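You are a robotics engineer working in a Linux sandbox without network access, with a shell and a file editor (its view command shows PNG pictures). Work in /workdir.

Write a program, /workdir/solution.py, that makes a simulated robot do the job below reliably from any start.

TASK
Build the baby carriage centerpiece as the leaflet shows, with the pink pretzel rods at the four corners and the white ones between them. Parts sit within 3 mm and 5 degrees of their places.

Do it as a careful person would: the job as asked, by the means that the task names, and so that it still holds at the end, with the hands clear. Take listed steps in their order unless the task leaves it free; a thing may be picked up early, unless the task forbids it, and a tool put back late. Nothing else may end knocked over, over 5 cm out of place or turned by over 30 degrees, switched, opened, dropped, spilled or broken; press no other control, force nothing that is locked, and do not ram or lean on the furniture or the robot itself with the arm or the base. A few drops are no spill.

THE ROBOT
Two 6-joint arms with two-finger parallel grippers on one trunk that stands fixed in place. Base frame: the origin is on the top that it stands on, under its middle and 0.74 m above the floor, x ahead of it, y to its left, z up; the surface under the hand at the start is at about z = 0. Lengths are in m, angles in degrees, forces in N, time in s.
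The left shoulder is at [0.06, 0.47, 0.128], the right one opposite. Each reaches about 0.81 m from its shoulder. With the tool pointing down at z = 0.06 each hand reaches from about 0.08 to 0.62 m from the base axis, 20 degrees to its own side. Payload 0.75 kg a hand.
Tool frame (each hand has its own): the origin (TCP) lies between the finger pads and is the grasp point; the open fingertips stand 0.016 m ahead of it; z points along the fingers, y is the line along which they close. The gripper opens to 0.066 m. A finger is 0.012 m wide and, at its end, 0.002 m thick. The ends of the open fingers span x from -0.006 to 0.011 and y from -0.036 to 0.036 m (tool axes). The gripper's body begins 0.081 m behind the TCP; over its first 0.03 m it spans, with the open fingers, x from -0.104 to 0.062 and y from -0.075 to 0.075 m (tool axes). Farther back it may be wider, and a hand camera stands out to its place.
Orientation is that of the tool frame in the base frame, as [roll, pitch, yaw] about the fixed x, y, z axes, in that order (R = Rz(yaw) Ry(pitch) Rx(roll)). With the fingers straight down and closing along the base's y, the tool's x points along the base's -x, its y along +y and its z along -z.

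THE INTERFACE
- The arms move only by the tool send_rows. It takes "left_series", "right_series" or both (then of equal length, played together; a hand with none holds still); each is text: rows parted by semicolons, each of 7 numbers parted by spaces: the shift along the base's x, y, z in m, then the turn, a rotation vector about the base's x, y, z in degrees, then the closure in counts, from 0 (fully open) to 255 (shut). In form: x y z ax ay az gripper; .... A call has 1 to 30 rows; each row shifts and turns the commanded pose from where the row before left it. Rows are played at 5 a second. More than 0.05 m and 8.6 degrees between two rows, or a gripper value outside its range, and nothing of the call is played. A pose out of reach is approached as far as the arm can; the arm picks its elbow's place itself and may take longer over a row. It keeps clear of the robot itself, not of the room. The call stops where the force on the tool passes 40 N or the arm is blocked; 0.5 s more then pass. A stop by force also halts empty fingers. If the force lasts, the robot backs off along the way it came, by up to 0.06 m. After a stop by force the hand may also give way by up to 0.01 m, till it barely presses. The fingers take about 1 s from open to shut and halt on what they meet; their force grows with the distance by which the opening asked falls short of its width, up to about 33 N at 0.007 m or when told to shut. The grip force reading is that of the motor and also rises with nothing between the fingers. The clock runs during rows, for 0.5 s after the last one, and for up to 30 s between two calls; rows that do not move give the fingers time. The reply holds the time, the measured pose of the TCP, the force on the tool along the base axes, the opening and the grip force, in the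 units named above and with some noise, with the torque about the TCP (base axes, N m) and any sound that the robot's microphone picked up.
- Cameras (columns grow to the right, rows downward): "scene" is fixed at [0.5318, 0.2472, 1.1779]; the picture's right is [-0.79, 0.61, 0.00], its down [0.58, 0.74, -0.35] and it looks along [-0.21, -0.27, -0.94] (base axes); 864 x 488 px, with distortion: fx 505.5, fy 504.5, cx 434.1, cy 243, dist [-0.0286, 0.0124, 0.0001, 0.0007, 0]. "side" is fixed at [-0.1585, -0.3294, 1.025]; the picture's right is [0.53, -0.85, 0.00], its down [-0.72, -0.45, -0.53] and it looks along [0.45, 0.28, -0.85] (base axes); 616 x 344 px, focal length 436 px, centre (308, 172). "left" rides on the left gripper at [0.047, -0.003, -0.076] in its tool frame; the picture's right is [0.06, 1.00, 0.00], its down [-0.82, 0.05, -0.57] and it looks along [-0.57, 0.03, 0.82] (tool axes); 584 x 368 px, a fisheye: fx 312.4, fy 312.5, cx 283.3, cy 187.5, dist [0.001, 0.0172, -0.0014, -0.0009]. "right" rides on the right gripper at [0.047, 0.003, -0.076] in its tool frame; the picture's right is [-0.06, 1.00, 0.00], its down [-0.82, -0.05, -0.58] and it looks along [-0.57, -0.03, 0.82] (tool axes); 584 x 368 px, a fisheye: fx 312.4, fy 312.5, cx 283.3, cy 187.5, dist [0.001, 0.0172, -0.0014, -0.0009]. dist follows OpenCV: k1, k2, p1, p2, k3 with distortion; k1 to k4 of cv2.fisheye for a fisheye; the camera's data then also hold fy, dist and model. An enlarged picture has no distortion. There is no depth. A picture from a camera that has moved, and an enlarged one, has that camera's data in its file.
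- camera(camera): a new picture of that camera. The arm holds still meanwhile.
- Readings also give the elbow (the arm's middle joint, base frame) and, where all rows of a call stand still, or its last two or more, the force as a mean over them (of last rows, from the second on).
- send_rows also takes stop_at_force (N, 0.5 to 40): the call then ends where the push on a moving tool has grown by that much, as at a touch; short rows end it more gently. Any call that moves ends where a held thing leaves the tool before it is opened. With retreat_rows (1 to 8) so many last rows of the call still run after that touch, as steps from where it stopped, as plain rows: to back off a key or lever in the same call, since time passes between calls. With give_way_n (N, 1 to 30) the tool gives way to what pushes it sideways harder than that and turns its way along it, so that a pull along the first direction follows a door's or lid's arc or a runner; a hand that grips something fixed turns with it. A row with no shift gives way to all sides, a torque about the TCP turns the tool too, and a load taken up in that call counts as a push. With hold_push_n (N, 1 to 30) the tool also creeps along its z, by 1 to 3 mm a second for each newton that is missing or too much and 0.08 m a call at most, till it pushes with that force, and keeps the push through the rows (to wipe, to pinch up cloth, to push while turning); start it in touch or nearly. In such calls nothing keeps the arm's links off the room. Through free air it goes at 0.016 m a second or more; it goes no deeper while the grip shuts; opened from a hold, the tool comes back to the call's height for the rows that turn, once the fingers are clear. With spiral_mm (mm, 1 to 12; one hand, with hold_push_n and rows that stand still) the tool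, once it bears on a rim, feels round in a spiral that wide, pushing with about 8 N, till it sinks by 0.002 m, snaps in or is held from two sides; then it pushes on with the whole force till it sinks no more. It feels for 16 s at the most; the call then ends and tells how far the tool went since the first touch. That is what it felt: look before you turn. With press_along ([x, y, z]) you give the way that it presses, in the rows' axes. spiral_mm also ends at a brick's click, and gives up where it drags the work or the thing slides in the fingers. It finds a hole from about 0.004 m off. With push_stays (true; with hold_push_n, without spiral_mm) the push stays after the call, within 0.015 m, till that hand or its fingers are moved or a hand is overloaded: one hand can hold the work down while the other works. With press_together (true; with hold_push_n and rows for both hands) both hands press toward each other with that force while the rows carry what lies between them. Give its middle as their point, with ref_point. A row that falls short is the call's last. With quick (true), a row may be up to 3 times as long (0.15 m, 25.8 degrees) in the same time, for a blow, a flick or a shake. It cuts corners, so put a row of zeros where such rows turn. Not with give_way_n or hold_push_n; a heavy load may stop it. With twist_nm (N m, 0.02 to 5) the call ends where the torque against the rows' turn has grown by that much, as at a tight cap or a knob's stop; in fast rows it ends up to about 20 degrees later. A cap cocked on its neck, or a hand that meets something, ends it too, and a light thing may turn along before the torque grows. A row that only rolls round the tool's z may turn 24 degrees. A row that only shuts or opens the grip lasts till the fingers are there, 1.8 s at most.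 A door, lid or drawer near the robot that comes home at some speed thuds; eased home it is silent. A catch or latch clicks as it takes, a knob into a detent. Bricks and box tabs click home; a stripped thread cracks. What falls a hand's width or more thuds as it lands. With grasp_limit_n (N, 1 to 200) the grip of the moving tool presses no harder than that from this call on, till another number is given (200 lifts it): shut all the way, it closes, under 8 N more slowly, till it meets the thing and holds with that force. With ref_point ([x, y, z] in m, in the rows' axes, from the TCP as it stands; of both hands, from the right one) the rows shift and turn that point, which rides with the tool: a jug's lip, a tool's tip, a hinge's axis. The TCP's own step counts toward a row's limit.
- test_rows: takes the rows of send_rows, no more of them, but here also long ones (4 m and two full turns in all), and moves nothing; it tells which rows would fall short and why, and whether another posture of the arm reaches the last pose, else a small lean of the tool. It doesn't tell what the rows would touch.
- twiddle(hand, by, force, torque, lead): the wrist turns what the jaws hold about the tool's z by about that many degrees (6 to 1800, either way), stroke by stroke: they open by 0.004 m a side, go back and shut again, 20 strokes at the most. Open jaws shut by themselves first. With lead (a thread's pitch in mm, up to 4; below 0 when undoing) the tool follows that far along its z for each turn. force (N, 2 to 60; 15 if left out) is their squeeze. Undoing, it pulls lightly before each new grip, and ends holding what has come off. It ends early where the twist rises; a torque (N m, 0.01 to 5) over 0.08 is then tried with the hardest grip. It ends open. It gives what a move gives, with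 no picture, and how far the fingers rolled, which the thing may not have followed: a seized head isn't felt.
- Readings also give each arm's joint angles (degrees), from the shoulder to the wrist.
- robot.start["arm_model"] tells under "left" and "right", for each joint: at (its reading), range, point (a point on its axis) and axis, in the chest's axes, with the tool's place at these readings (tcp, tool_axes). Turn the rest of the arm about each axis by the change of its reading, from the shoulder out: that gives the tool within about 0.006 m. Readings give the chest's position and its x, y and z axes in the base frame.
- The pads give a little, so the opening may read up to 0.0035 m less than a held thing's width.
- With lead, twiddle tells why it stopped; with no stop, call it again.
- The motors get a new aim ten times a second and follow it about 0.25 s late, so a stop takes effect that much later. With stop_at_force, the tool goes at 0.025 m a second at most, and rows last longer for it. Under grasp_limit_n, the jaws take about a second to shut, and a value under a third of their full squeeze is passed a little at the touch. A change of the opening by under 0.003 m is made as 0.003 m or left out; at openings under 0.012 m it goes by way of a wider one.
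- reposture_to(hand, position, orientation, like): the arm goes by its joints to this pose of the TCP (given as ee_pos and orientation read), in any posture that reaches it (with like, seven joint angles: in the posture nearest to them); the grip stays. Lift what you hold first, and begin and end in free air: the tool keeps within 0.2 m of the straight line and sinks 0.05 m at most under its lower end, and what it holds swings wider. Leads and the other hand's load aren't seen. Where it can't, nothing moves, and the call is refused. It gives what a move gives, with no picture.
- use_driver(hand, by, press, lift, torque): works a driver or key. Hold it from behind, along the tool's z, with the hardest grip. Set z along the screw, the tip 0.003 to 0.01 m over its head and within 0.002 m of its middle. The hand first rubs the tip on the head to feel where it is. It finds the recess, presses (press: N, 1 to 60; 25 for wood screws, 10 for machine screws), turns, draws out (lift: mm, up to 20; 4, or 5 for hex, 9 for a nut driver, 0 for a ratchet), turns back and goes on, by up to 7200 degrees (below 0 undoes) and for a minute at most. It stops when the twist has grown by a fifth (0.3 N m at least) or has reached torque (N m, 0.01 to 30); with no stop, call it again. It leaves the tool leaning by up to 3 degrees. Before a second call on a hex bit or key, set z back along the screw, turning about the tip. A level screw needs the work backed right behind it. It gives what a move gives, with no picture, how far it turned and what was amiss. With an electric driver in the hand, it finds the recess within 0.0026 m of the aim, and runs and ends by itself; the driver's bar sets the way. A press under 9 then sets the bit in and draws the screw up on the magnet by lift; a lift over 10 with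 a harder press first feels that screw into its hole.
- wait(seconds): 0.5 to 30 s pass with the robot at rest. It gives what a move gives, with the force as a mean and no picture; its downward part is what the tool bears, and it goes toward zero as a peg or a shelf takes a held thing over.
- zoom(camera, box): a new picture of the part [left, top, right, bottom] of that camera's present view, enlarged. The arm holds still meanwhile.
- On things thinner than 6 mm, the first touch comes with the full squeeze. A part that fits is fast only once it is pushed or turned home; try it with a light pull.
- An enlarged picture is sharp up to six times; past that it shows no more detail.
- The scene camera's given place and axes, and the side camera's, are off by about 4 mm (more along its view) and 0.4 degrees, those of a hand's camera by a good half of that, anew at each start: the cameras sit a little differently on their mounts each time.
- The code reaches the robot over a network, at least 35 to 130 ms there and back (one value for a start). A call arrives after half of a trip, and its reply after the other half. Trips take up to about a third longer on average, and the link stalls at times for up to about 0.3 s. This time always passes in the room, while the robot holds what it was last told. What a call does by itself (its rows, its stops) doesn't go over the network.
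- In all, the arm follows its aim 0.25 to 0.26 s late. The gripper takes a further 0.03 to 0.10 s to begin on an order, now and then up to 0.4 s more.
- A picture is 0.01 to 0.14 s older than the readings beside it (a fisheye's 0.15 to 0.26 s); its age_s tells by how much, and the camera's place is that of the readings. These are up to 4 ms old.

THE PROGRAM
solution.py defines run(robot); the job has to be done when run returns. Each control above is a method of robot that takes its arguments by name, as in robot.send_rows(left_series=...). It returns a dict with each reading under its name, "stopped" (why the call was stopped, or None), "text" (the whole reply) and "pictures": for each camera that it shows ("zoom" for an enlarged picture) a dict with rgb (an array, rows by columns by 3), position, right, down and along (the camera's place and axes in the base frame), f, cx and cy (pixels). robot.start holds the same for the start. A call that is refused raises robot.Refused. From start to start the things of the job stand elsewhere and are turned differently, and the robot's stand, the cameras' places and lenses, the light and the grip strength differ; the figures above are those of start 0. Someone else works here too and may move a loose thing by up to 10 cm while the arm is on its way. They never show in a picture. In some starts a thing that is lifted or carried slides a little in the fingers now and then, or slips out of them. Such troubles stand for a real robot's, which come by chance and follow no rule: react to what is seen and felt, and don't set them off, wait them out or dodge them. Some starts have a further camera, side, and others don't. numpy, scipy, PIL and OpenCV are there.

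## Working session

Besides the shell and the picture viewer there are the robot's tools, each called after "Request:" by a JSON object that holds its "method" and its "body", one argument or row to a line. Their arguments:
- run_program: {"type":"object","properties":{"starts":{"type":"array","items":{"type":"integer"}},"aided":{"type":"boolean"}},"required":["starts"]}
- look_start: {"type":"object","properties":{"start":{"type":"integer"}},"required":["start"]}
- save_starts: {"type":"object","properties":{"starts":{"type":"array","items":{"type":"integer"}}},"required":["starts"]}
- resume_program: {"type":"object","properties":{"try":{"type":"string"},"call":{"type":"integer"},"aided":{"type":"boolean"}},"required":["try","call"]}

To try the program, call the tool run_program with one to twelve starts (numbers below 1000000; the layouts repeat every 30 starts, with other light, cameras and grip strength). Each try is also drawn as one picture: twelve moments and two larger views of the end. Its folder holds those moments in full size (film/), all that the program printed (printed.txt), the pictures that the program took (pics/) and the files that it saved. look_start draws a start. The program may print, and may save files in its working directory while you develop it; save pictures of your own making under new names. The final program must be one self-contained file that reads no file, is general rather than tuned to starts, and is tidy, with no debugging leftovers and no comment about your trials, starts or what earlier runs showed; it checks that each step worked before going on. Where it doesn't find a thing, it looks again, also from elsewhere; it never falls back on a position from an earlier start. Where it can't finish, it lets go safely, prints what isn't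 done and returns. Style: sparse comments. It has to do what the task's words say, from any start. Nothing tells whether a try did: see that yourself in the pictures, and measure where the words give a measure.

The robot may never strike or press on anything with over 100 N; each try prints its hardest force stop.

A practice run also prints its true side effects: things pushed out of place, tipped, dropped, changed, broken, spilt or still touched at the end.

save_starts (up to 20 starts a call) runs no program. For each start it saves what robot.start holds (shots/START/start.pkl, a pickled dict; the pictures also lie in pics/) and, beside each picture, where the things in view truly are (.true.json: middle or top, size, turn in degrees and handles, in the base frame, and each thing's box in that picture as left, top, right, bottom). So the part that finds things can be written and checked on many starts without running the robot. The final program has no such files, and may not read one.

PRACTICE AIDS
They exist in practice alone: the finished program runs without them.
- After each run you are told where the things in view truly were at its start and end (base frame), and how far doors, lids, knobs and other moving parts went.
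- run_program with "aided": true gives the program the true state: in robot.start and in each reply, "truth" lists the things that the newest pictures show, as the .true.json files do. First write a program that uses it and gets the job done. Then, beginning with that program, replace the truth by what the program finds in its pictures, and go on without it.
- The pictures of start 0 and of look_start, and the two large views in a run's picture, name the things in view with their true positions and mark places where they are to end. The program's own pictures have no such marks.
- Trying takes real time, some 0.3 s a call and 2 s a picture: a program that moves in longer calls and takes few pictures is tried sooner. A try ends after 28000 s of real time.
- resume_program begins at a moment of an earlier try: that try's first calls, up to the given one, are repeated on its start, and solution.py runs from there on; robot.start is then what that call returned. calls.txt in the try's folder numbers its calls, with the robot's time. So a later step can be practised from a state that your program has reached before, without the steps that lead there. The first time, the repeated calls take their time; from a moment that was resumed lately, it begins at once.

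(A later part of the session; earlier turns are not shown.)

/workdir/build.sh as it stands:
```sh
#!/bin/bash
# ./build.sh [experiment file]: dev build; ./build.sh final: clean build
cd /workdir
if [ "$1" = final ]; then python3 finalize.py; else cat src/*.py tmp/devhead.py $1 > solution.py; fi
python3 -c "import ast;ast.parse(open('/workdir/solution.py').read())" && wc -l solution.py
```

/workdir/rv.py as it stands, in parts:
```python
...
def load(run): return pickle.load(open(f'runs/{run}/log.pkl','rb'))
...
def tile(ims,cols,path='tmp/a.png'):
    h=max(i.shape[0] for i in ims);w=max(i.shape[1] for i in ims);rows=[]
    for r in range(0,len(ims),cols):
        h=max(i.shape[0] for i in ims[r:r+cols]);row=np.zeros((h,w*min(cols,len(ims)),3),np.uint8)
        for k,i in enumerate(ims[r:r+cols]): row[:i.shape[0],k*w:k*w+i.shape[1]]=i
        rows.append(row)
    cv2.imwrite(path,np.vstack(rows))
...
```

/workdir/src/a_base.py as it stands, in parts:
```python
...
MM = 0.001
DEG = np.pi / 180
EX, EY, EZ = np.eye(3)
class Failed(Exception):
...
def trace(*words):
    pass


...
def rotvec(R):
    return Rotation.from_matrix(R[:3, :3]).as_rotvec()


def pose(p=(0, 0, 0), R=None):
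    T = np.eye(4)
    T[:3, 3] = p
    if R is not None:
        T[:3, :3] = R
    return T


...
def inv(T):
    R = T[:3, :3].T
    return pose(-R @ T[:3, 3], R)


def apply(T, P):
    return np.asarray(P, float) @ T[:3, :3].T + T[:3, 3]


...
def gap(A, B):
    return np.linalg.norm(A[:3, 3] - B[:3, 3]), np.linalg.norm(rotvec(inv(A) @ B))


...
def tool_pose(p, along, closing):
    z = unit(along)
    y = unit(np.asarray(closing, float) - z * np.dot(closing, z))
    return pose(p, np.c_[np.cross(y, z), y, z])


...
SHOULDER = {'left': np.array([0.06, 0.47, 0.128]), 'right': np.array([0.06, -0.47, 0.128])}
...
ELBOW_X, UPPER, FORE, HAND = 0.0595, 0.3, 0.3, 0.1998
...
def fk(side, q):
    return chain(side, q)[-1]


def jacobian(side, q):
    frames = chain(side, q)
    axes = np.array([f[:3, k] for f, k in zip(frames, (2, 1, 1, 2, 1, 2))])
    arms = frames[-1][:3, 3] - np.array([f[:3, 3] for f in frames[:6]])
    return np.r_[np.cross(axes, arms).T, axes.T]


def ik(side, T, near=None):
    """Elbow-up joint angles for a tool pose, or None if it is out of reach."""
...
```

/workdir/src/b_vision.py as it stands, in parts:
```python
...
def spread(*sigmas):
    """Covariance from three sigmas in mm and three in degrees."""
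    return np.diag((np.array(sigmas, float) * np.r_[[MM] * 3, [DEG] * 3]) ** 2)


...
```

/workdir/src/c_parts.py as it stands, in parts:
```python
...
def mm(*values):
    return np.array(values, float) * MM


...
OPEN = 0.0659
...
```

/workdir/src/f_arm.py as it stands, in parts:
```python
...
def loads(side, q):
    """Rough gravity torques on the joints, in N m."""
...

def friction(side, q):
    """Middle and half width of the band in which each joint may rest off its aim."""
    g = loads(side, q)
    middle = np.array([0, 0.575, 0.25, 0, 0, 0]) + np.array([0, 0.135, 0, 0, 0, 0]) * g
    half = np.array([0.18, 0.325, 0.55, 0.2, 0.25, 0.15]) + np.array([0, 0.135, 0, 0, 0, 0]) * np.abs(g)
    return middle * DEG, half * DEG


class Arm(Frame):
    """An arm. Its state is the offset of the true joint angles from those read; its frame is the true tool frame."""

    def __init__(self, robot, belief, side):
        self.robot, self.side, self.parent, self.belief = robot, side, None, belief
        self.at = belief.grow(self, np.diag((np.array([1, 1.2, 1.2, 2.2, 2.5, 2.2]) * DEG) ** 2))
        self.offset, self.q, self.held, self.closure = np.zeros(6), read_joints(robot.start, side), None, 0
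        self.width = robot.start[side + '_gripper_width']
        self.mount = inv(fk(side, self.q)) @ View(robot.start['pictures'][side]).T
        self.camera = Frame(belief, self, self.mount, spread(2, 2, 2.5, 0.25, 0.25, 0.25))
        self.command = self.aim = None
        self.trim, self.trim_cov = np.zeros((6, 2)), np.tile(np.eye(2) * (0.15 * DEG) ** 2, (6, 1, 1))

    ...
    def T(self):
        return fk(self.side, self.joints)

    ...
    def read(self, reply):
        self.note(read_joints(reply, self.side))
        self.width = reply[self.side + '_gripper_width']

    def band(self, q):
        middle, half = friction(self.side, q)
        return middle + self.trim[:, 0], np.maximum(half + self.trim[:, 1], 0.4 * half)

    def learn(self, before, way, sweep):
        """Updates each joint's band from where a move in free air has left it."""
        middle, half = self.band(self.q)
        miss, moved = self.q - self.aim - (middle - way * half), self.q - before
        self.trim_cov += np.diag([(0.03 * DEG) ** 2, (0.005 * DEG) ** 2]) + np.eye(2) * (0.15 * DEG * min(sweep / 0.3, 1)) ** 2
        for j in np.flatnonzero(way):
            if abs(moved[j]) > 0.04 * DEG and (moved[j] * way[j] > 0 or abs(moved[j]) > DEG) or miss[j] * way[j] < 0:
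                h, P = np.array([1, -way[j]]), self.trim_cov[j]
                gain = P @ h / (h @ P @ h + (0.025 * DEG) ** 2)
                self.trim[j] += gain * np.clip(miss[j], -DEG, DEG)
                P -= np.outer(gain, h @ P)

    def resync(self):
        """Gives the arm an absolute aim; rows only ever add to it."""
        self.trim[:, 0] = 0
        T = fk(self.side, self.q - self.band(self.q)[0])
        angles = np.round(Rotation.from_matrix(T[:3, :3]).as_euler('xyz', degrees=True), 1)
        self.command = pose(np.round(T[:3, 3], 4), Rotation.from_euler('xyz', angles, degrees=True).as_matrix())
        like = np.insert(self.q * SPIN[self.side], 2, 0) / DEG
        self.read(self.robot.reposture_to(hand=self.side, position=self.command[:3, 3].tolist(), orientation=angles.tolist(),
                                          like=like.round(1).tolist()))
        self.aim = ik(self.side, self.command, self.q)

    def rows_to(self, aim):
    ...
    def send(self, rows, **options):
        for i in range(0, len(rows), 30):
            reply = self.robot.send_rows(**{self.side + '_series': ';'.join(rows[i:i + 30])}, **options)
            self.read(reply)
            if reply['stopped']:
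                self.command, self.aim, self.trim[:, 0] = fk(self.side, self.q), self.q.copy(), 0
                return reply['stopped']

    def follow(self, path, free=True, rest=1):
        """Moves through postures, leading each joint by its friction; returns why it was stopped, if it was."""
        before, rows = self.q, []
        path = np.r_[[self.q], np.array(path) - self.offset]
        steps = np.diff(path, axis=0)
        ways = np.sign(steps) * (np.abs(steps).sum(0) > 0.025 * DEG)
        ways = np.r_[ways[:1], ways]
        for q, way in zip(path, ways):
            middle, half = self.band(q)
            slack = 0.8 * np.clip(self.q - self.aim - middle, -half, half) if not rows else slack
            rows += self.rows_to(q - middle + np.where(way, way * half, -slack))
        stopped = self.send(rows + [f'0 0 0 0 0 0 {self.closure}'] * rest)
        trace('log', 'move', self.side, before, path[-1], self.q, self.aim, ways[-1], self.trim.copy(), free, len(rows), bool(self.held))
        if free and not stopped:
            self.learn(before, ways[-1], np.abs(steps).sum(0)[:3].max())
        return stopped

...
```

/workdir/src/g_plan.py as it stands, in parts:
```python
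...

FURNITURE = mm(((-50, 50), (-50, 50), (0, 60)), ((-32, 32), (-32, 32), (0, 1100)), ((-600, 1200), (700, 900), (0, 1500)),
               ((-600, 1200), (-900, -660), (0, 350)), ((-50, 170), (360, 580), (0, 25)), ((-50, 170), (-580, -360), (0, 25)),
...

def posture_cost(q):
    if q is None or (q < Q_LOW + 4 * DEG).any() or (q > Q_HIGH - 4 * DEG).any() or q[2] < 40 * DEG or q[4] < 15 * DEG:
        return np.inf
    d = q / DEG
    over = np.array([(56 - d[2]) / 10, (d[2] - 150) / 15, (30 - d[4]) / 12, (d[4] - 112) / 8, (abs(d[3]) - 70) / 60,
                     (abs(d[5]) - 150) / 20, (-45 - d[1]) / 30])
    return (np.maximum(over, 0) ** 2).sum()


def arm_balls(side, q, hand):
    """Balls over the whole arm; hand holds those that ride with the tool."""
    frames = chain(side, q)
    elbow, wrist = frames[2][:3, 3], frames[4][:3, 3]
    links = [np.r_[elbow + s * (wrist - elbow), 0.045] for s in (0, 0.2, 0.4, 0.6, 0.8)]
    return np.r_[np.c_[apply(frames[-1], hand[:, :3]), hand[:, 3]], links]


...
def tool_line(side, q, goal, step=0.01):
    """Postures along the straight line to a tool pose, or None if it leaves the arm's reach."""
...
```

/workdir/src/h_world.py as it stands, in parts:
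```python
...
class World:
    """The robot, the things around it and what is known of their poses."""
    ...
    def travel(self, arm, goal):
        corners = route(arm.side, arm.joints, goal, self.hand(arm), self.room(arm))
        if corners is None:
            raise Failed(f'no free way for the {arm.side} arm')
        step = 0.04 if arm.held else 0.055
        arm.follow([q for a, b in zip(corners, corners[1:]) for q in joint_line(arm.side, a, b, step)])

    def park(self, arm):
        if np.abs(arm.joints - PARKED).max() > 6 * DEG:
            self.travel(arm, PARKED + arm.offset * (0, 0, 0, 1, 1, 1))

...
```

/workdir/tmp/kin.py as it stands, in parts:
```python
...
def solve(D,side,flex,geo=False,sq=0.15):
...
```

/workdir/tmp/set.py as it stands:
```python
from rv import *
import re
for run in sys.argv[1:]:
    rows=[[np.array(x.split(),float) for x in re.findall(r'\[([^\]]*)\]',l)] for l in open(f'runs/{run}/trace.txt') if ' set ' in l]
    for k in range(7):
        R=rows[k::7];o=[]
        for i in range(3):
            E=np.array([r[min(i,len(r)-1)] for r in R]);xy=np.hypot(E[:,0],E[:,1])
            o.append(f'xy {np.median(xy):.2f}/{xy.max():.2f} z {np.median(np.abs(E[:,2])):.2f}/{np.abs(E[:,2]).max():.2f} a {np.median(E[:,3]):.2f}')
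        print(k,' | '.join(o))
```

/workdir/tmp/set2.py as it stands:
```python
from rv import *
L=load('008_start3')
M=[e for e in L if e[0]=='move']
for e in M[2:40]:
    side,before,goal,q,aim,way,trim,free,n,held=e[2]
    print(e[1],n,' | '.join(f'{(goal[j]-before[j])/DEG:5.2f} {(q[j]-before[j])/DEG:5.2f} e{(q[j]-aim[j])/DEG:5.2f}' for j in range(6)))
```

```bash
cd /workdir && cat > tmp/noise.py <<'EOF'
from rv import *
import itertools
L=load('009_start3');N=[e[2] for e in L if e[0]=='noise']
for key,g in itertools.groupby(N,lambda n:n[0]):
    g=list(g);E=np.array([(q-a)/DEG for _,q,a in g]);J=jacobian('right',g[0][1]);X=(E*DEG)@J.T/np.r_[[MM]*3,[DEG]*3]
    print(key,'mean',E.mean(0),'sd',E.std(0),'dsd',np.diff(E,axis=0).std(0)/1.414,'X',np.diff(X,axis=0).std(0)/1.414)
for key,q,a in N[:44]: print(key,(q-a)/DEG)
EOF
./py tmp/noise.py
```

```text
(0.02, 1, 0) mean [ 0.   -0.15  0.69 -0.25  0.03  0.08] sd [0.17 0.05 0.06 0.11 0.06 0.16] dsd [0.07 0.04 0.03 0.06 0.06 0.06] X [0.22 0.27 0.06 0.05 0.05 0.02]
(0.02, 10, 0) mean [ 0.02 -0.15  0.76  0.01 -0.03 -0.14] sd [0.12 0.1  0.11 0.15 0.14 0.17] dsd [0.15 0.1  0.09 0.17 0.11 0.16] X [0.42 0.67 0.53 0.13 0.17 0.08]
(0.06, 1, 0) mean [ 0.03 -0.22  0.9   0.11 -0.19 -0.16] sd [0.11 0.12 0.06 0.14 0.1  0.11] dsd [0.07 0.09 0.04 0.13 0.09 0.08] X [0.24 0.47 0.46 0.13 0.13 0.02]
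(0.06, 5, 0) mean [-0.05 -0.15  0.88 -0.02 -0.2  -0.12] sd [0.14 0.09 0.1  0.13 0.13 0.17] dsd [0.15 0.11 0.1  0.14 0.15 0.16] X [0.33 0.55 0.48 0.08 0.17 0.04]
(0.2, 1, 0) mean [-0.09 -0.08  0.82 -0.1  -0.13  0.03] sd [0.12 0.1  0.09 0.14 0.09 0.17] dsd [0.12 0.11 0.1  0.14 0.09 0.15] X [0.33 0.31 0.33 0.07 0.1  0.07]
(0.2, 1, 4) mean [-0.17 -0.02  0.67 -0.04 -0.01 -0.15] sd [0.14 0.12 0.12 0.14 0.16 0.19] dsd [0.09 0.14 0.11 0.08 0.15 0.1 ] X [0.33 0.46 0.35 0.04 0.16 0.09]
(0.2, 4, 0) mean [-0.04 -0.03  0.81 -0.23 -0.08  0.02] sd [0.14 0.06 0.11 0.18 0.15 0.17] dsd [0.11 0.06 0.1  0.17 0.12 0.16] X [0.24 0.36 0.52 0.09 0.14 0.09]
(0.8, 1, 0) mean [-0.22 -0.1   1.04 -0.22 -0.38 -0.19] sd [0.07 0.04 0.06 0.11 0.11 0.08] dsd [0.08 0.04 0.06 0.12 0.11 0.09] X [0.29 0.3  0.25 0.11 0.1  0.08]
(0, 1, 0) mean [-0.1   0.01  0.86 -0.27 -0.25 -0.12] sd [0.02 0.11 0.2  0.12 0.25 0.1 ] dsd [0.01 0.06 0.09 0.08 0.14 0.08] X [0.28 0.17 0.1  0.01 0.14 0.03]
(0.02, 1, 0) mean [-0.15 -0.21  0.85  0.23 -0.35 -0.22] sd [0.11 0.03 0.09 0.11 0.07 0.09] dsd [0.06 0.02 0.03 0.05 0.05 0.06] X [0.09 0.24 0.11 0.04 0.06 0.02]
(0.02, 10, 0) mean [-0.03 -0.13  0.74  0.06 -0.06 -0.19] sd [0.15 0.07 0.09 0.2  0.12 0.15] dsd [0.21 0.05 0.05 0.26 0.07 0.19] X [0.19 0.39 0.38 0.14 0.09 0.06]
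(0.06, 1, 0) mean [-0.1  -0.22  0.88  0.15 -0.28 -0.24] sd [0.15 0.07 0.06 0.21 0.04 0.16] dsd [0.14 0.07 0.05 0.18 0.05 0.12] X [0.24 0.45 0.33 0.12 0.09 0.05]
(0.06, 5, 0) mean [-0.06 -0.14  0.83  0.11 -0.18 -0.19] sd [0.13 0.14 0.13 0.18 0.11 0.11] dsd [0.14 0.16 0.15 0.2  0.12 0.13] X [0.49 0.51 0.35 0.14 0.16 0.05]
(0.2, 1, 0) mean [-0.07 -0.11  0.89 -0.08 -0.18 -0.08] sd [0.09 0.12 0.18 0.07 0.19 0.09] dsd [0.07 0.07 0.12 0.09 0.13 0.1 ] X [0.34 0.29 0.35 0.07 0.09 0.03]
(0.2, 1, 4) mean [-0.02 -0.17  0.91 -0.16 -0.18  0.07] sd [0.14 0.09 0.11 0.12 0.15 0.11] dsd [0.11 0.09 0.1  0.12 0.16 0.12] X [0.28 0.53 0.27 0.08 0.15 0.06]
(0.2, 4, 0) mean [-0.1  -0.06  0.83 -0.16 -0.11 -0.07] sd [0.11 0.15 0.2  0.16 0.18 0.15] dsd [0.12 0.14 0.18 0.18 0.18 0.14] X [0.37 0.69 0.43 0.13 0.17 0.11]
(0.8, 1, 0) mean [-0.09 -0.08  0.94 -0.31 -0.24 -0.18] sd [0.09 0.09 0.16 0.11 0.14 0.1 ] dsd [0.09 0.08 0.11 0.13 0.1  0.1 ] X [0.29 0.25 0.36 0.13 0.1  0.1 ]
(0, 1, 0) mean [-0.17  0.15  0.43 -0.25  0.17 -0.13] sd [0.01 0.02 0.05 0.   0.02 0.  ] dsd [0.01 0.02 0.03 0.   0.01 0.  ] X [0.04 0.07 0.06 0.01 0.01 0.  ]
(0.02, 1, 0) [-0.17 -0.09  0.74 -0.09 -0.01 -0.06]
(0.02, 1, 0) [-0.11 -0.1   0.72 -0.2   0.03 -0.05]
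(0.02, 1, 0) [-0.18 -0.13  0.73 -0.16  0.03 -0.12]
(0.02, 1, 0) [-0.22 -0.21  0.8  -0.14 -0.12 -0.09]
(0.02, 1, 0) [-0.12 -0.23  0.76 -0.26  0.06 -0.06]
(0.02, 1, 0) [ 0.01 -0.09  0.65 -0.18  0.06  0.07]
(0.02, 1, 0) [ 0.   -0.11  0.63 -0.19  0.07  0.05]
(0.02, 1, 0) [ 0.25 -0.14  0.64 -0.39  0.07  0.31]
(0.02, 1, 0) [ 0.22 -0.14  0.61 -0.37  0.11  0.27]
(0.02, 1, 0) [ 0.15 -0.17  0.63 -0.33  0.    0.26]
(0.02, 1, 0) [ 0.21 -0.19  0.63 -0.45  0.02  0.28]
(0.02, 10, 0) [-0.04 -0.13  0.69  0.07  0.19 -0.03]
(0.02, 10, 0) [ 0.06  0.05  0.61  0.21  0.03 -0.07]
(0.02, 10, 0) [-0.15 -0.08  0.65  0.01 -0.05 -0.23]
(0.02, 10, 0) [ 0.24 -0.25  0.83 -0.07 -0.13  0.23]
(0.02, 10, 0) [ 0.12 -0.04  0.74 -0.23  0.23 -0.01]
(0.02, 10, 0) [-0.06 -0.23  0.89 -0.03  0.01 -0.2 ]
(0.02, 10, 0) [-0.02 -0.25  0.92  0.12  0.   -0.3 ]
(0.02, 10, 0) [ 0.1  -0.14  0.68 -0.07 -0.06 -0.24]
(0.02, 10, 0) [-0.1  -0.09  0.67  0.18 -0.1  -0.38]
(0.02, 10, 0) [ 0.18 -0.23  0.82 -0.22 -0.27 -0.05]
(0.02, 10, 0) [-0.08 -0.24  0.91  0.17 -0.15 -0.27]
(0.06, 1, 0) [ 0.06 -0.1   0.85  0.03 -0.18 -0.12]
(0.06, 1, 0) [ 0.05 -0.15  0.89 -0.08 -0.28 -0.17]
(0.06, 1, 0) [ 0.04 -0.14  0.8   0.29 -0.03 -0.14]
(0.06, 1, 0) [-0.02 -0.21  0.86  0.25 -0.16 -0.19]
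(0.06, 1, 0) [-0.1  -0.25  0.85  0.2  -0.16 -0.3 ]
(0.06, 1, 0) [-0.16 -0.33  0.93  0.14 -0.26 -0.37]
(0.06, 1, 0) [-0.01 -0.41  0.99  0.05 -0.39 -0.23]
(0.06, 1, 0) [ 0.19 -0.43  1.   -0.2  -0.31 -0.05]
(0.06, 1, 0) [ 0.22 -0.08  0.91  0.14 -0.08  0.05]
(0.06, 1, 0) [ 0.06 -0.14  0.9   0.26 -0.11 -0.09]
(0.06, 1, 0) [-0.   -0.17  0.92  0.17 -0.12 -0.19]
(0.06, 5, 0) [-0.09 -0.1   0.69  0.3  -0.1  -0.36]
(0.06, 5, 0) [ 0.19 -0.25  0.88 -0.22 -0.31  0.02]
(0.06, 5, 0) [ 0.08 -0.15  0.81 -0.09  0.03 -0.18]
(0.06, 5, 0) [-0.21 -0.16  0.97  0.12 -0.25 -0.32]
(0.06, 5, 0) [-0.18 -0.22  0.98  0.02 -0.31 -0.18]
(0.06, 5, 0) [ 0.03 -0.1   0.98 -0.02 -0.35  0.05]
(0.06, 5, 0) [-0.27 -0.07  0.75  0.02 -0.19 -0.31]
(0.06, 5, 0) [-0.13 -0.36  0.97 -0.13 -0.34 -0.21]
(0.06, 5, 0) [ 0.15 -0.05  0.83 -0.14  0.04  0.1 ]
(0.06, 5, 0) [ 0.02 -0.14  0.92 -0.06 -0.14  0.07]
(0.06, 5, 0) [-0.1  -0.09  0.94 -0.01 -0.29  0.01]
```

```bash
cd /workdir
cat > tmp/fr3.py <<'EOF'
from rv import *
def data(run):
    L=load(run);C={e[1]:e for e in L if e[0]=='call'};out=[];bad=-9
    for e in L:
        if e[0]=='arm' and e[5] is not None and C[e[1]][2]=='send_rows':
            if C[e[1]][4]['stopped']: bad=e[1]
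            if bad>0 and ('007' in run or e[1]-bad<3): continue
            n=len(C[e[1]][3].get(e[2]+'_series','').split(';'));d=e[4]-e[3]
            if n<8 and np.abs(d).max()<4*DEG: out.append((e[2]=='left',*d/DEG,*(e[4]-e[5])/DEG,*loads(e[2],e[4]),*e[4]))
    return np.array(out)
if __name__=='__main__':
  D={r:data(r) for r in sys.argv[1:]}
  for j in range(6):
    for r,A in [*[(r+s,A[A[:,0]==k]) for r,A in D.items() for k,s in enumerate('RL')],('all',np.concatenate(list(D.values())))]:
        B=A[np.abs(A[:,1+j])>0.12]
        if len(B)<12: continue
        s=np.sign(B[:,1+j]);g=B[:,13+j];e=B[:,7+j];X=np.c_[np.ones(len(s)),g,-s,-s*np.abs(g)];w=np.ones(len(s))
        for _ in range(4):
            x=np.linalg.solve(X.T@(X*w[:,None])+np.eye(4)*(1e-3 if r=='all' else 0)+1e-6*np.eye(4),X.T@(w*e));res=e-X@x;w=np.abs(res)<3*1.48*np.median(np.abs(res))
        gm=np.median(np.concatenate(list(D.values()))[:,13+j])
        with np.printoptions(precision=3):
            if r=='all' or j in(0,1,2): print(j+1,r,len(B),x if r=='all' else '',f'at g={gm:.1f}: mid {x[0]+x[1]*gm:.2f} half {x[2]+x[3]*abs(gm):.2f} sd {res[w].std():.2f} g {g.min():.1f}..{g.max():.1f}')
EOF
./py tmp/fr3.py 007_start1 007_start6 007_start13 008_start2 008_start3
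```

```text
Traceback (most recent call last):
  File "/workdir/tmp/fr3.py", line 14, in <module>
    for r,A in [*[(r+s,A[A[:,0]==k]) for r,A in D.items() for k,s in enumerate('RL')],('all',np.concatenate(list(D.values())))]:
                         ~^^^^^
IndexError: too many indices for array: array is 1-dimensional, but 2 were indexed
```

```bash
cd /workdir && sed -i 's/return np.array(out)/return np.array(out).reshape(-1,25)/' tmp/fr3.py; ./py tmp/fr3.py 007_start1 007_start6 007_start13 008_start2 008_start3
```

```text
1 008_start2R 51  at g=0.0: mid -0.01 half 0.13 sd 0.11 g 0.0..0.0
1 008_start2L 50  at g=0.0: mid 0.37 half 0.08 sd 0.23 g 0.0..0.0
1 008_start3R 50  at g=0.0: mid 0.01 half 0.12 sd 0.10 g 0.0..0.0
1 008_start3L 47  at g=0.0: mid 0.03 half 0.14 sd 0.13 g 0.0..0.0
1 all 198 [0.088 0.    0.117 0.   ] at g=0.0: mid 0.09 half 0.12 sd 0.21 g 0.0..0.0
2 008_start2R 47  at g=3.5: mid 0.86 half 0.77 sd 0.11 g 2.3..5.7
2 008_start2L 44  at g=3.5: mid 1.11 half 0.83 sd 0.24 g 2.1..5.8
2 008_start3R 45  at g=3.5: mid 0.83 half 0.70 sd 0.11 g 2.3..5.7
2 008_start3L 39  at g=3.5: mid 0.89 half 0.86 sd 0.12 g 1.6..5.8
2 all 175 [0.208 0.198 0.452 0.092] at g=3.5: mid 0.91 half 0.78 sd 0.18 g 1.6..5.8
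3 008_start2R 92  at g=3.3: mid 0.35 half 0.40 sd 0.17 g 3.1..3.5
3 008_start2L 72  at g=3.3: mid -0.74 half 0.44 sd 0.56 g 3.1..3.5
3 008_start3R 80  at g=3.3: mid 0.40 half 0.38 sd 0.18 g 3.1..3.5
3 008_start3L 76  at g=3.3: mid 0.44 half 0.43 sd 0.18 g 3.1..3.6
3 all 320 [ 0.741 -0.115  1.001 -0.185] at g=3.3: mid 0.36 half 0.39 sd 0.19 g 3.1..3.6
4 all 266 [-0.06   0.595  0.102 -0.168] at g=0.1: mid -0.02 half 0.09 sd 0.21 g -0.2..0.2
5 all 333 [ 0.001  0.463  0.201 -0.108] at g=0.2: mid 0.08 half 0.18 sd 0.20 g -0.0..0.5
6 all 310 [0.051 0.    0.106 0.   ] at g=0.0: mid 0.05 half 0.11 sd 0.26 g 0.0..0.0
```

```bash
cd /workdir && python3 - <<'EOF'
s=open('src/f_arm.py').read()
i=s.index('def friction(side, q):'); j=s.index('class Arm(Frame):')
s=s[:i]+'''def friction(side, q):
    """Middle and half width of the band in which each joint may rest off its aim."""
    g = loads(side, q)
    middle = np.array([0, 0.2, 0, 0, 0, 0]) + np.array([0, 0.19, 0.12, 0.46, 0.46, 0]) * g
    half = np.array([0.14, 0.47, 0.48, 0.16, 0.22, 0.13]) + np.array([0, 0.09, 0, 0, 0, 0]) * np.abs(g)
    return middle * DEG, half * DEG


JITTER = spread(0.45, 0.45, 0.45, 0.13, 0.13, 0.13)
JOINT_SETS = [[j for j in range(6) if k >> j & 1] for k in range(1, 64)]
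ORIGIN = np.zeros((1, 3))


'''+s[j:]
s=s.replace("np.tile(np.eye(2) * (0.15 * DEG) ** 2, (6, 1, 1))","np.tile(np.diag([0.08, 0.05]) ** 2 * DEG ** 2, (6, 1, 1))")
i=s.index('    def learn('); j=s.index('    def resync')
s=s[:i]+'''    def learn(self, lag, moved, way):
        """Updates each joint's band from how far it stayed off its aim after a move in free air."""
        middle, half = self.band(self.q)
        sweep = min(np.abs(moved[:3]).max() / 0.3, 1)
        self.trim_cov += np.diag([0.004 + 0.035 * sweep, 0.002 + 0.015 * sweep]) ** 2 * DEG ** 2
        miss = np.clip(lag - middle + way * half, -0.5 * DEG, 0.5 * DEG)
        for j in np.flatnonzero(way * (sweep < 0.15)):
            h, P = np.array([1, -way[j]]), self.trim_cov[j]
            gain = P @ h / (h @ P @ h + (0.14 * DEG) ** 2)
            self.trim[j] += gain * miss[j]
            P -= np.outer(gain, h @ P)

'''+s[j:]
s=s.replace('''        self.trim[:, 0] = 0
        T = fk''','''        self.astray = False
        T = fk''')
s=s.replace("self.command, self.aim, self.trim[:, 0] = fk(self.side, self.q), self.q.copy(), 0","self.command, self.aim, self.astray = fk(self.side, self.q), self.q.copy(), True")
s=s.replace("        self.command = self.aim = None\n","        self.command, self.aim, self.astray = None, None, True\n")
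i=s.index('    def follow(')
s=s[:i]+'''    def still(self, count):
        return [f'0 0 0 0 0 0 {self.closure}'] * count

    def follow(self, path, free=True):
        """Moves through postures, leading each joint by its friction; returns why it was stopped, if it was."""
        before, rows = self.q, []
        path = np.r_[[self.q], np.array(path) - self.offset]
        steps = np.diff(path, axis=0)
        ways = np.sign(steps) * (np.abs(steps).sum(0) > 0.02 * DEG)
        for q, way in zip(path, np.r_[ways[:1], ways]):
            middle, half = self.band(q)
            rows += self.rows_to(q - middle + way * half)
        lead = self.aim
        rows += self.still(2)
        if free:
            rows += self.rows_to(path[-1] - middle)
        stopped = self.send(rows)
        trace('log', 'move', self.side, before, path[-1], self.q, lead, ways[-1], self.trim.copy(), free, len(rows), bool(self.held))
        if free and not stopped:
            self.learn(self.q - lead, self.q - before, ways[-1])
        return stopped

    def glide(self, goal, step=0.012, free=True):
        path = tool_line(self.side, self.joints, goal, step)
        if path is None:
            raise Failed(f'a pose is out of the {self.side} arm\\'s reach')
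        return self.follow(path, free)

    def errors(self, goal, tips, way, share):
        """The misses of some points of the tool frame, counting only a share of those along way, and their Jacobian."""
        T, J = self.T, jacobian(self.side, self.joints)
        W = (np.eye(3) - (1 - share) * np.outer(way, way)) / np.sqrt(len(tips))
        miss = np.r_[((apply(goal, tips) - apply(T, tips)) @ W).ravel(), 0.02 * rotvec(goal @ inv(T))]
        return miss, np.concatenate([W @ (J[:3] + np.cross(J[3:].T, p).T) for p in tips @ T[:3, :3].T] + [0.02 * J[3:]])

    def nudge(self, goal, tips, way, share, free=True):
        """A small move with few joints: each joint that moves passes on the jitter of its aim."""
        miss, M = self.errors(goal, tips, way, share)
        N, back = self.errors(goal, tips, way, 0.1)[1], np.linalg.inv(jacobian(self.side, self.joints))
        jitter, options = back @ JITTER @ back.T, []
        for S in JOINT_SETS:
            step = np.zeros(6)
            step[S] = np.linalg.lstsq(M[:, S], miss, rcond=None)[0]
            noise = np.trace(N[:, S] @ jitter[np.ix_(S, S)] @ N[:, S].T)
            options.append((np.sum((miss - M @ step) ** 2) + 0.3 * noise + 1e-8 * len(S), step))
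        step = min(options, key=lambda o: o[0])[1]
        return self.follow([self.joints + step * s for s in ((1,) if free else (0.25, 0.5, 0.75, 1))], free)

    def settle(self, goal, near=0.8 * MM, tips=ORIGIN, way=np.zeros(3), tries=3):
        """Brings points of the tool frame near their places; along way they may stay further off."""
        for _ in range(tries):
            miss = np.linalg.norm(self.errors(goal, tips, way, 0.2)[0])
            trace('log', 'settle', miss)
            if miss < near or (self.glide(goal) if gap(self.T, goal)[0] > 0.004 else self.nudge(goal, tips, way, 0.3)):
                break

    def grip(self, width, **options):
        self.closure = int(np.clip(round(255 * (1 - width / OPEN)), 0, 255))
        return self.send(self.still(2), **options)
'''
open('src/f_arm.py','w').write(s)
s=open('src/g_plan.py').read()
i=s.index('FURNITURE ='); j=s.index('def posture_cost')
s=s[:i]+'''FURNITURE = mm(((-50, 50), (-50, 50), (0, 60)), ((-32, 32), (-32, 32), (0, 1100)), ((-600, 1200), (578, 900), (0, 1500)),
               ((190, 1200), (-900, -535), (0, 270)), ((-50, 170), (360, 580), (0, 25)), ((-50, 170), (-580, -360), (0, 25)),
               ((-10, 130), (400, 540), (0, 170)), ((-10, 130), (-540, -400), (0, 170)), ((740, 1200), (-600, 600), (0, 150)))


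'''+s[j:]
s=s.replace('''    links = [np.r_[elbow + s * (wrist - elbow), 0.045] for s in (0, 0.2, 0.4, 0.6, 0.8)]
''','''    links = [np.r_[elbow + s * (wrist - elbow), 0.045] for s in (0, 0.2, 0.4, 0.6, 0.8)]
    links += [np.r_[apply(frames[1], (0, y, UPPER)), 0.026] for y in (-0.02, 0.02)]
''')
open('src/g_plan.py','w').write(s)
EOF
cat > tmp/x_set.py <<'EOF'
def main(robot):
    w = World(robot); rng = np.random.default_rng(1)
    for arm in w.arms.values(): arm.resync()
    for side in ('right', 'left'):
        arm = w.arms[side]; sg = 1 if side == 'left' else -1
        for k in range(6):
            while True:
                r, a = rng.uniform(0.4, 0.58), rng.uniform(50, 75) * DEG
                p = SHOULDER[side] * (1, 1, 0) + (r * np.cos(a), -sg * r * np.sin(a), rng.uniform(0.23, 0.25))
                if p[0] > 0.33: continue
                b = rng.uniform(0, 6.28)
                T = tool_pose(p, (rng.normal() * .3 + .2, rng.normal() * .3 - sg * .3, -1), (np.cos(b), np.sin(b), 0))
                if posture_cost(ik(side, T)) < 1: break
            w.travel(arm, ik(side, T)); tips = apply(inv(T), p - (0, 0, 0.11))[None]
            err = lambda: np.r_[(apply(arm.T, tips) - apply(T, tips))[0] / MM, gap(arm.T, T)[1] / DEG]
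            for dz, s in ((-10, 2), (-2, 0.7), (-4, 0), (4, 0.5), (-4, 0)):
                T = pose(rng.normal(size=3) * s * MM * (1, 1, 0) + (0, 0, dz * MM)) @ T
                out = []
                for i in range(5 if s else 1):
                    if s: arm.settle(T, 0.3 * MM, tips, EZ, 1)
                    else: arm.nudge(T, tips, EZ, 1.0, False)
                    out.append(err())
                if dz == -2: arm.read(robot.wait(seconds=2)); out[-1] = err()
                trace('set', side, dz, *out)
        w.park(arm)
EOF
./build.sh tmp/x_set.py; sed -i 's/for k in range(7):/for k in range(5):/; s/rows\[k::7\]/rows[k::5]/; s/for i in range(3):/for i in range(len(R[0])):/; s/ a {np.median(E\[:,3\]):.2f}//' tmp/set.py
```

```text
1487 solution.py
```

Request:
{"method": "run_program", "body": {
  "starts": [2]
}}

```text
start 2: the program crashed; ended at 338 s after 166 calls; force stops 0; side effects: none; picture: runs/010_start2/film.png
truly, at the start (base frame, m): carriage chassis middle [0.281, -0.009, 0.056], turned -131.0 degrees; long side panel middle [0.341, 0.262, 0.035], turned -89.0 degrees; short end panel middle [0.288, 0.311, 0.035], turned -89.0 degrees; long side panel middle [0.393, 0.263, 0.035], turned -89.0 degrees; short end panel middle [0.29, 0.211, 0.035], turned -89.0 degrees; carriage wheel middle [0.193, 0.303, 0.035], turned -89.0 degrees; carriage wheel middle [0.195, 0.213, 0.035], turned -89.0 degrees; carriage wheel middle [0.238, 0.304, 0.035], turned -89.0 degrees; carriage wheel middle [0.24, 0.214, 0.035], turned -89.0 degrees; carriage deck middle [0.609, -0.362, 0.026], turned -152.0 degrees; carriage hood middle [0.401, -0.192, 0.03], turned -85.0 degrees; carriage handle middle [0.227, -0.197,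 0.005], turned -104.0 degrees; heart sign middle [0.339, -0.376, 0.113], turned -96.0 degrees; pink pretzel rod middle [0.243, -0.338, 0.073], turned -94.0 degrees; white pretzel rod middle [0.291, -0.338, 0.073], turned -95.0 degrees; pink pretzel rod middle [0.284, -0.378, 0.073], turned -93.0 degrees
truly, at the end (base frame, m): carriage chassis middle [0.281, -0.009, 0.056], turned -131.0 degrees; long side panel middle [0.341, 0.262, 0.035], turned -89.0 degrees; short end panel middle [0.288, 0.311, 0.035], turned -89.0 degrees; long side panel middle [0.393, 0.263, 0.035], turned -89.0 degrees; short end panel middle [0.29, 0.211, 0.035], turned -89.0 degrees; carriage wheel middle [0.193, 0.303, 0.035], turned -89.0 degrees; carriage wheel middle [0.195, 0.213, 0.035], turned -89.0 degrees; carriage wheel middle [0.238, 0.304, 0.035], turned -89.0 degrees; carriage wheel middle [0.24, 0.214, 0.035], turned -89.0 degrees; carriage deck middle [0.609, -0.362, 0.026], turned -152.0 degrees; carriage hood middle [0.401, -0.192, 0.03], turned -85.0 degrees; carriage handle middle [0.227, -0.197, 0.005], turned -104.0 degrees; heart sign middle [0.339, -0.376, 0.113], turned -96.0 degrees; pink pretzel rod middle [0.243, -0.338, 0.073], turned -94.0 degrees; white pretzel rod middle [0.291, -0.338, 0.073], turned -95.0 degrees; pink pretzel rod middle [0.284, -0.378, 0.073], turned -93.0 degrees
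real 252s cpu 2s calls 166
Traceback (most recent call last):
  File "solution.py", line 1460, in run
    try: main(SPY[0])
         ~~~~^^^^^^^^
  File "solution.py", line 1476, in main
    w.travel(arm, ik(side, T)); tips = apply(inv(T), p - (0, 0, 0.11))[None]
    ~~~~~~~~^^^^^^^^^^^^^^^^^^
  File "solution.py", line 1280, in travel
    raise Failed(f'no free way for the {arm.side} arm')
<run_path>.Failed: no free way for the left arm
```

```bash
cd /workdir && grep -c STOP runs/010_start2/trace.txt; ./py tmp/set.py 010_start2; sed -n 1,10p runs/010_start2/trace.txt | cut -c1-170; sed -i "s/008_start3/010_start2/; s/M\[2:40\]/M[2:32]/" tmp/set2.py; ./py tmp/set2.py
```

```text
0
0 xy 0.48/1.13 z 0.53/1.07 | xy 0.30/0.83 z 0.27/1.59 | xy 0.20/1.10 z 0.30/1.09 | xy 0.20/1.11 z 0.33/0.83 | xy 0.20/1.52 z 0.48/0.82
1 xy 0.62/1.33 z 0.54/1.56 | xy 0.73/1.49 z 0.82/1.22 | xy 0.91/1.53 z 0.51/1.76 | xy 0.75/1.25 z 0.24/1.18 | xy 0.31/0.76 z 0.34/1.57
2 xy 0.62/1.10 z 0.95/2.22
3 xy 0.63/1.61 z 0.51/2.34 | xy 0.47/1.52 z 0.35/0.97 | xy 0.69/1.60 z 0.17/1.68 | xy 0.78/2.48 z 0.24/0.96 | xy 0.71/1.45 z 0.28/1.14
4 xy 0.78/1.42 z 0.53/2.36
5 15s set right -10 [-0.14 -0.02  0.82  0.21] [-0.14 -0.02  0.82  0.21] [-0.14 -0.02  0.82  0.21] [-0.14 -0.02  0.82  0.21] [-0.14 -0.02  0.82  0.21]
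11 25s set right -2 [-1.19  0.33  1.21  0.26] [0.01 0.31 1.22 0.21] [-0.64  0.6   0.71  0.22] [0.56 0.64 0.21 0.81] [0.23 0.23 0.31 0.22]
12 27s set right -4 [ 0.58  0.57 -0.49  0.7 ]
17 35s set right 4 [ 0.58  0.38 -0.09  0.13] [-0.45  0.08 -0.69  0.5 ] [-1.12  0.84  0.12  0.51] [-0.36  0.54  0.32  0.43] [-0.47  0.12  0.32  0.98]
18 37s set right -4 [-0.5   0.79 -0.49  0.42]
22 53s set right -10 [0.18 0.02 0.39 0.39] [0.18 0.02 0.39 0.39] [0.18 0.02 0.39 0.39] [0.18 0.02 0.39 0.39] [0.18 0.02 0.39 0.39]
28 64s set right -2 [0.6  0.93 0.88 0.45] [-0.31 -0.83 -1.12  0.14] [0.46 0.96 0.69 0.96] [-0.24 -0.16  1.18  0.42] [ 0.01 -0.19 -0.82  0.72]
29 66s set right -4 [ 0.08 -0.01  1.98  0.44]
30 68s set right 4 [-0.02  0.24  0.18  0.41] [-0.02  0.24  0.18  0.41] [-0.02  0.24  0.18  0.41] [-0.02  0.24  0.18  0.41] [-0.02  0.24  0.18  0.41]
31 70s set right -4 [ 0.55  0.29 -0.42  0.61]
6 5  0.00  0.01 e 0.07 |  0.60  0.37 e 0.01 | -0.43 -0.32 e 0.99 |  0.00  0.24 e 0.22 |  0.41  0.23 e-0.24 |  0.00 -0.24 e-0.15
7 5 -0.12 -0.09 e 0.20 |  0.14 -0.00 e 0.04 |  0.00  0.04 e 0.49 | -0.04 -0.10 e 0.07 |  0.00 -0.09 e-0.01 |  0.00  0.00 e 0.10
8 5  0.00 -0.02 e 0.02 |  0.15  0.07 e 0.05 |  0.00 -0.05 e 0.44 |  0.00  0.19 e 0.19 |  0.00 -0.00 e 0.01 |  0.00 -0.02 e-0.00
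9 5  0.00 -0.01 e 0.01 |  0.07  0.10 e 0.13 |  0.00  0.00 e 0.49 |  0.00 -0.15 e-0.08 |  0.00 -0.13 e-0.13 | -0.73 -0.60 e 0.24
10 5  0.00  0.01 e 0.06 | -0.10 -0.06 e 2.16 |  0.14  0.22 e 0.11 |  0.00 -0.12 e-0.11 |  0.09  0.11 e-0.18 |  0.67  0.84 e 0.11
12 7  0.00 -0.02 e 0.04 |  0.50  0.60 e 0.21 |  0.00 -0.03 e 0.50 |  0.00 -0.04 e-0.08 |  0.00 -0.09 e-0.08 |  0.00 -0.01 e 0.11
13 5 -0.06 -0.18 e 0.05 | -0.83 -0.75 e 2.23 |  0.44  0.33 e-0.11 |  0.10  0.21 e 0.02 | -0.31 -0.33 e 0.29 |  0.02 -0.02 e-0.00
14 5  0.00  0.01 e 0.04 | -0.46 -0.45 e 2.15 |  0.71  0.80 e 0.10 |  0.00  0.10 e 0.12 | -0.64 -0.76 e 0.15 |  0.00 -0.15 e 0.01
15 5  0.00 -0.03 e-0.01 |  0.29  0.39 e 0.20 | -0.59 -0.81 e 0.77 |  0.00  0.40 e 0.41 |  0.63  0.65 e-0.22 |  0.00 -0.42 e-0.31
16 5 -0.26 -0.08 e 0.34 |  0.00 -0.03 e 1.11 |  0.00  0.01 e 0.48 |  0.29 -0.03 e-0.42 |  0.00  0.01 e 0.04 | -0.43  0.01 e 0.65
17 5  0.00  0.00 e 0.05 |  0.00  0.00 e 1.17 |  0.00 -0.03 e 0.38 |  0.00  0.15 e 0.15 |  0.00  0.02 e 0.11 | -0.55 -0.80 e 0.04
18 7  0.22  0.07 e-0.24 |  0.00 -0.00 e 1.14 |  0.94  1.01 e 0.09 | -0.90 -0.50 e 0.55 | -0.70 -1.02 e-0.08 |  1.76  1.40 e-0.30
21 62 -29.83 -29.79 e 0.22 |  9.45  9.62 e 0.36 | -22.64 -22.82 e 0.72 | 46.86 46.88 e-0.32 | 38.86 38.92 e-0.25 | 316.04 315.91 e-0.18
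22 5  0.08  0.02 e-0.17 | -0.47 -0.65 e 2.15 |  2.55  2.76 e 0.20 | -0.14 -0.09 e 0.02 | -2.00 -2.14 e-0.00 | -0.61 -1.02 e-0.20
23 5 -0.12 -0.14 e 0.19 |  0.29  0.18 e 0.12 |  0.00  0.01 e 0.36 | -0.11 -0.08 e-0.08 |  0.00 -0.17 e-0.18 |  0.00 -0.25 e-0.14
24 5  0.00 -0.04 e 0.01 |  0.00 -0.03 e 1.18 |  0.16  0.44 e 0.30 |  0.00 -0.01 e-0.24 |  0.01 -0.03 e-0.18 |  0.36  0.17 e-0.24
25 5  0.00  0.04 e 0.07 | -0.43 -0.82 e 1.91 |  0.44  0.88 e 0.50 |  0.00 -0.00 e-0.21 | -0.55 -1.13 e-0.44 |  0.00 -0.17 e-0.10
26 5  0.00 -0.02 e 0.02 |  0.88  0.84 e 0.11 | -1.19 -1.34 e 0.78 |  0.00  0.06 e-0.16 |  1.22  1.45 e-0.09 |  0.35 -0.00 e-0.41
27 5  0.00 -0.04 e 0.00 |  0.15  0.38 e 0.37 |  0.00 -0.06 e 0.46 |  0.00  0.01 e-0.22 |  0.00  0.13 e 0.00 | -0.23 -0.31 e 0.15
29 7  0.00 -0.02 e 0.01 |  0.00 -0.02 e 1.16 |  0.62  0.28 e-0.17 |  0.00  0.04 e-0.15 | -0.64 -0.30 e 0.31 |  0.41  0.18 e-0.36
30 5  0.00  0.01 e 0.05 | -0.27 -0.43 e 2.12 |  0.00  0.21 e 0.65 |  0.00 -0.03 e-0.24 |  0.00 -0.18 e-0.21 |  1.01  0.81 e-0.33
31 7  0.00 -0.05 e 0.00 |  0.54  0.53 e 0.16 |  0.00  0.09 e 0.61 |  0.00 -0.01 e-0.25 |  0.00 -0.11 e-0.27 |  0.00 -0.22 e-0.19
33 38 23.47 23.37 e-0.20 | -9.11 -8.80 e 2.31 |  9.66  9.28 e-0.20 | -33.27 -33.14 e 0.23 | -13.37 -13.15 e 0.26 | -174.11 -174.22 e 0.07
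34 5  0.01 -0.00 e 0.04 |  0.00  0.00 e 1.08 |  1.87  1.71 e-0.03 | -0.16 -0.01 e 0.24 | -2.01 -1.90 e 0.20 |  0.31  0.16 e-0.36
35 5 -0.18 -0.18 e 0.18 |  0.09  0.30 e 0.30 |  0.00 -0.01 e 0.53 |  0.14  0.21 e-0.11 |  0.00 -0.01 e-0.10 |  0.00 -0.01 e-0.01
36 5  0.00 -0.01 e 0.02 | -0.21 -0.04 e 2.21 |  0.00 -0.02 e 0.47 |  0.00  0.02 e 0.05 |  0.00 -0.12 e-0.17 | -0.58 -0.49 e 0.27
37 5  0.00 -0.02 e 0.01 |  0.00  0.04 e 1.18 | -0.23 -0.38 e 0.72 |  0.00 -0.03 e-0.00 |  0.37  0.47 e-0.07 |  0.00 -0.04 e-0.11
38 5  0.00  0.01 e 0.03 |  0.06  0.09 e 0.17 |  0.00  0.04 e 0.53 |  0.00  0.19 e 0.21 |  0.00  0.06 e 0.01 |  0.00 -0.17 e-0.17
39 5  0.59  0.52 e-0.18 |  0.23  0.18 e 0.08 |  0.00 -0.06 e 0.44 | -1.00 -1.00 e 0.16 |  0.00  0.04 e-0.03 |  1.46  1.66 e-0.03
40 5 -0.00 -0.00 e 0.01 |  0.10  0.04 e 0.11 |  0.00 -0.11 e 0.33 |  0.12  0.23 e-0.01 |  0.00  0.33 e 0.33 | -0.34 -0.35 e 0.20
```

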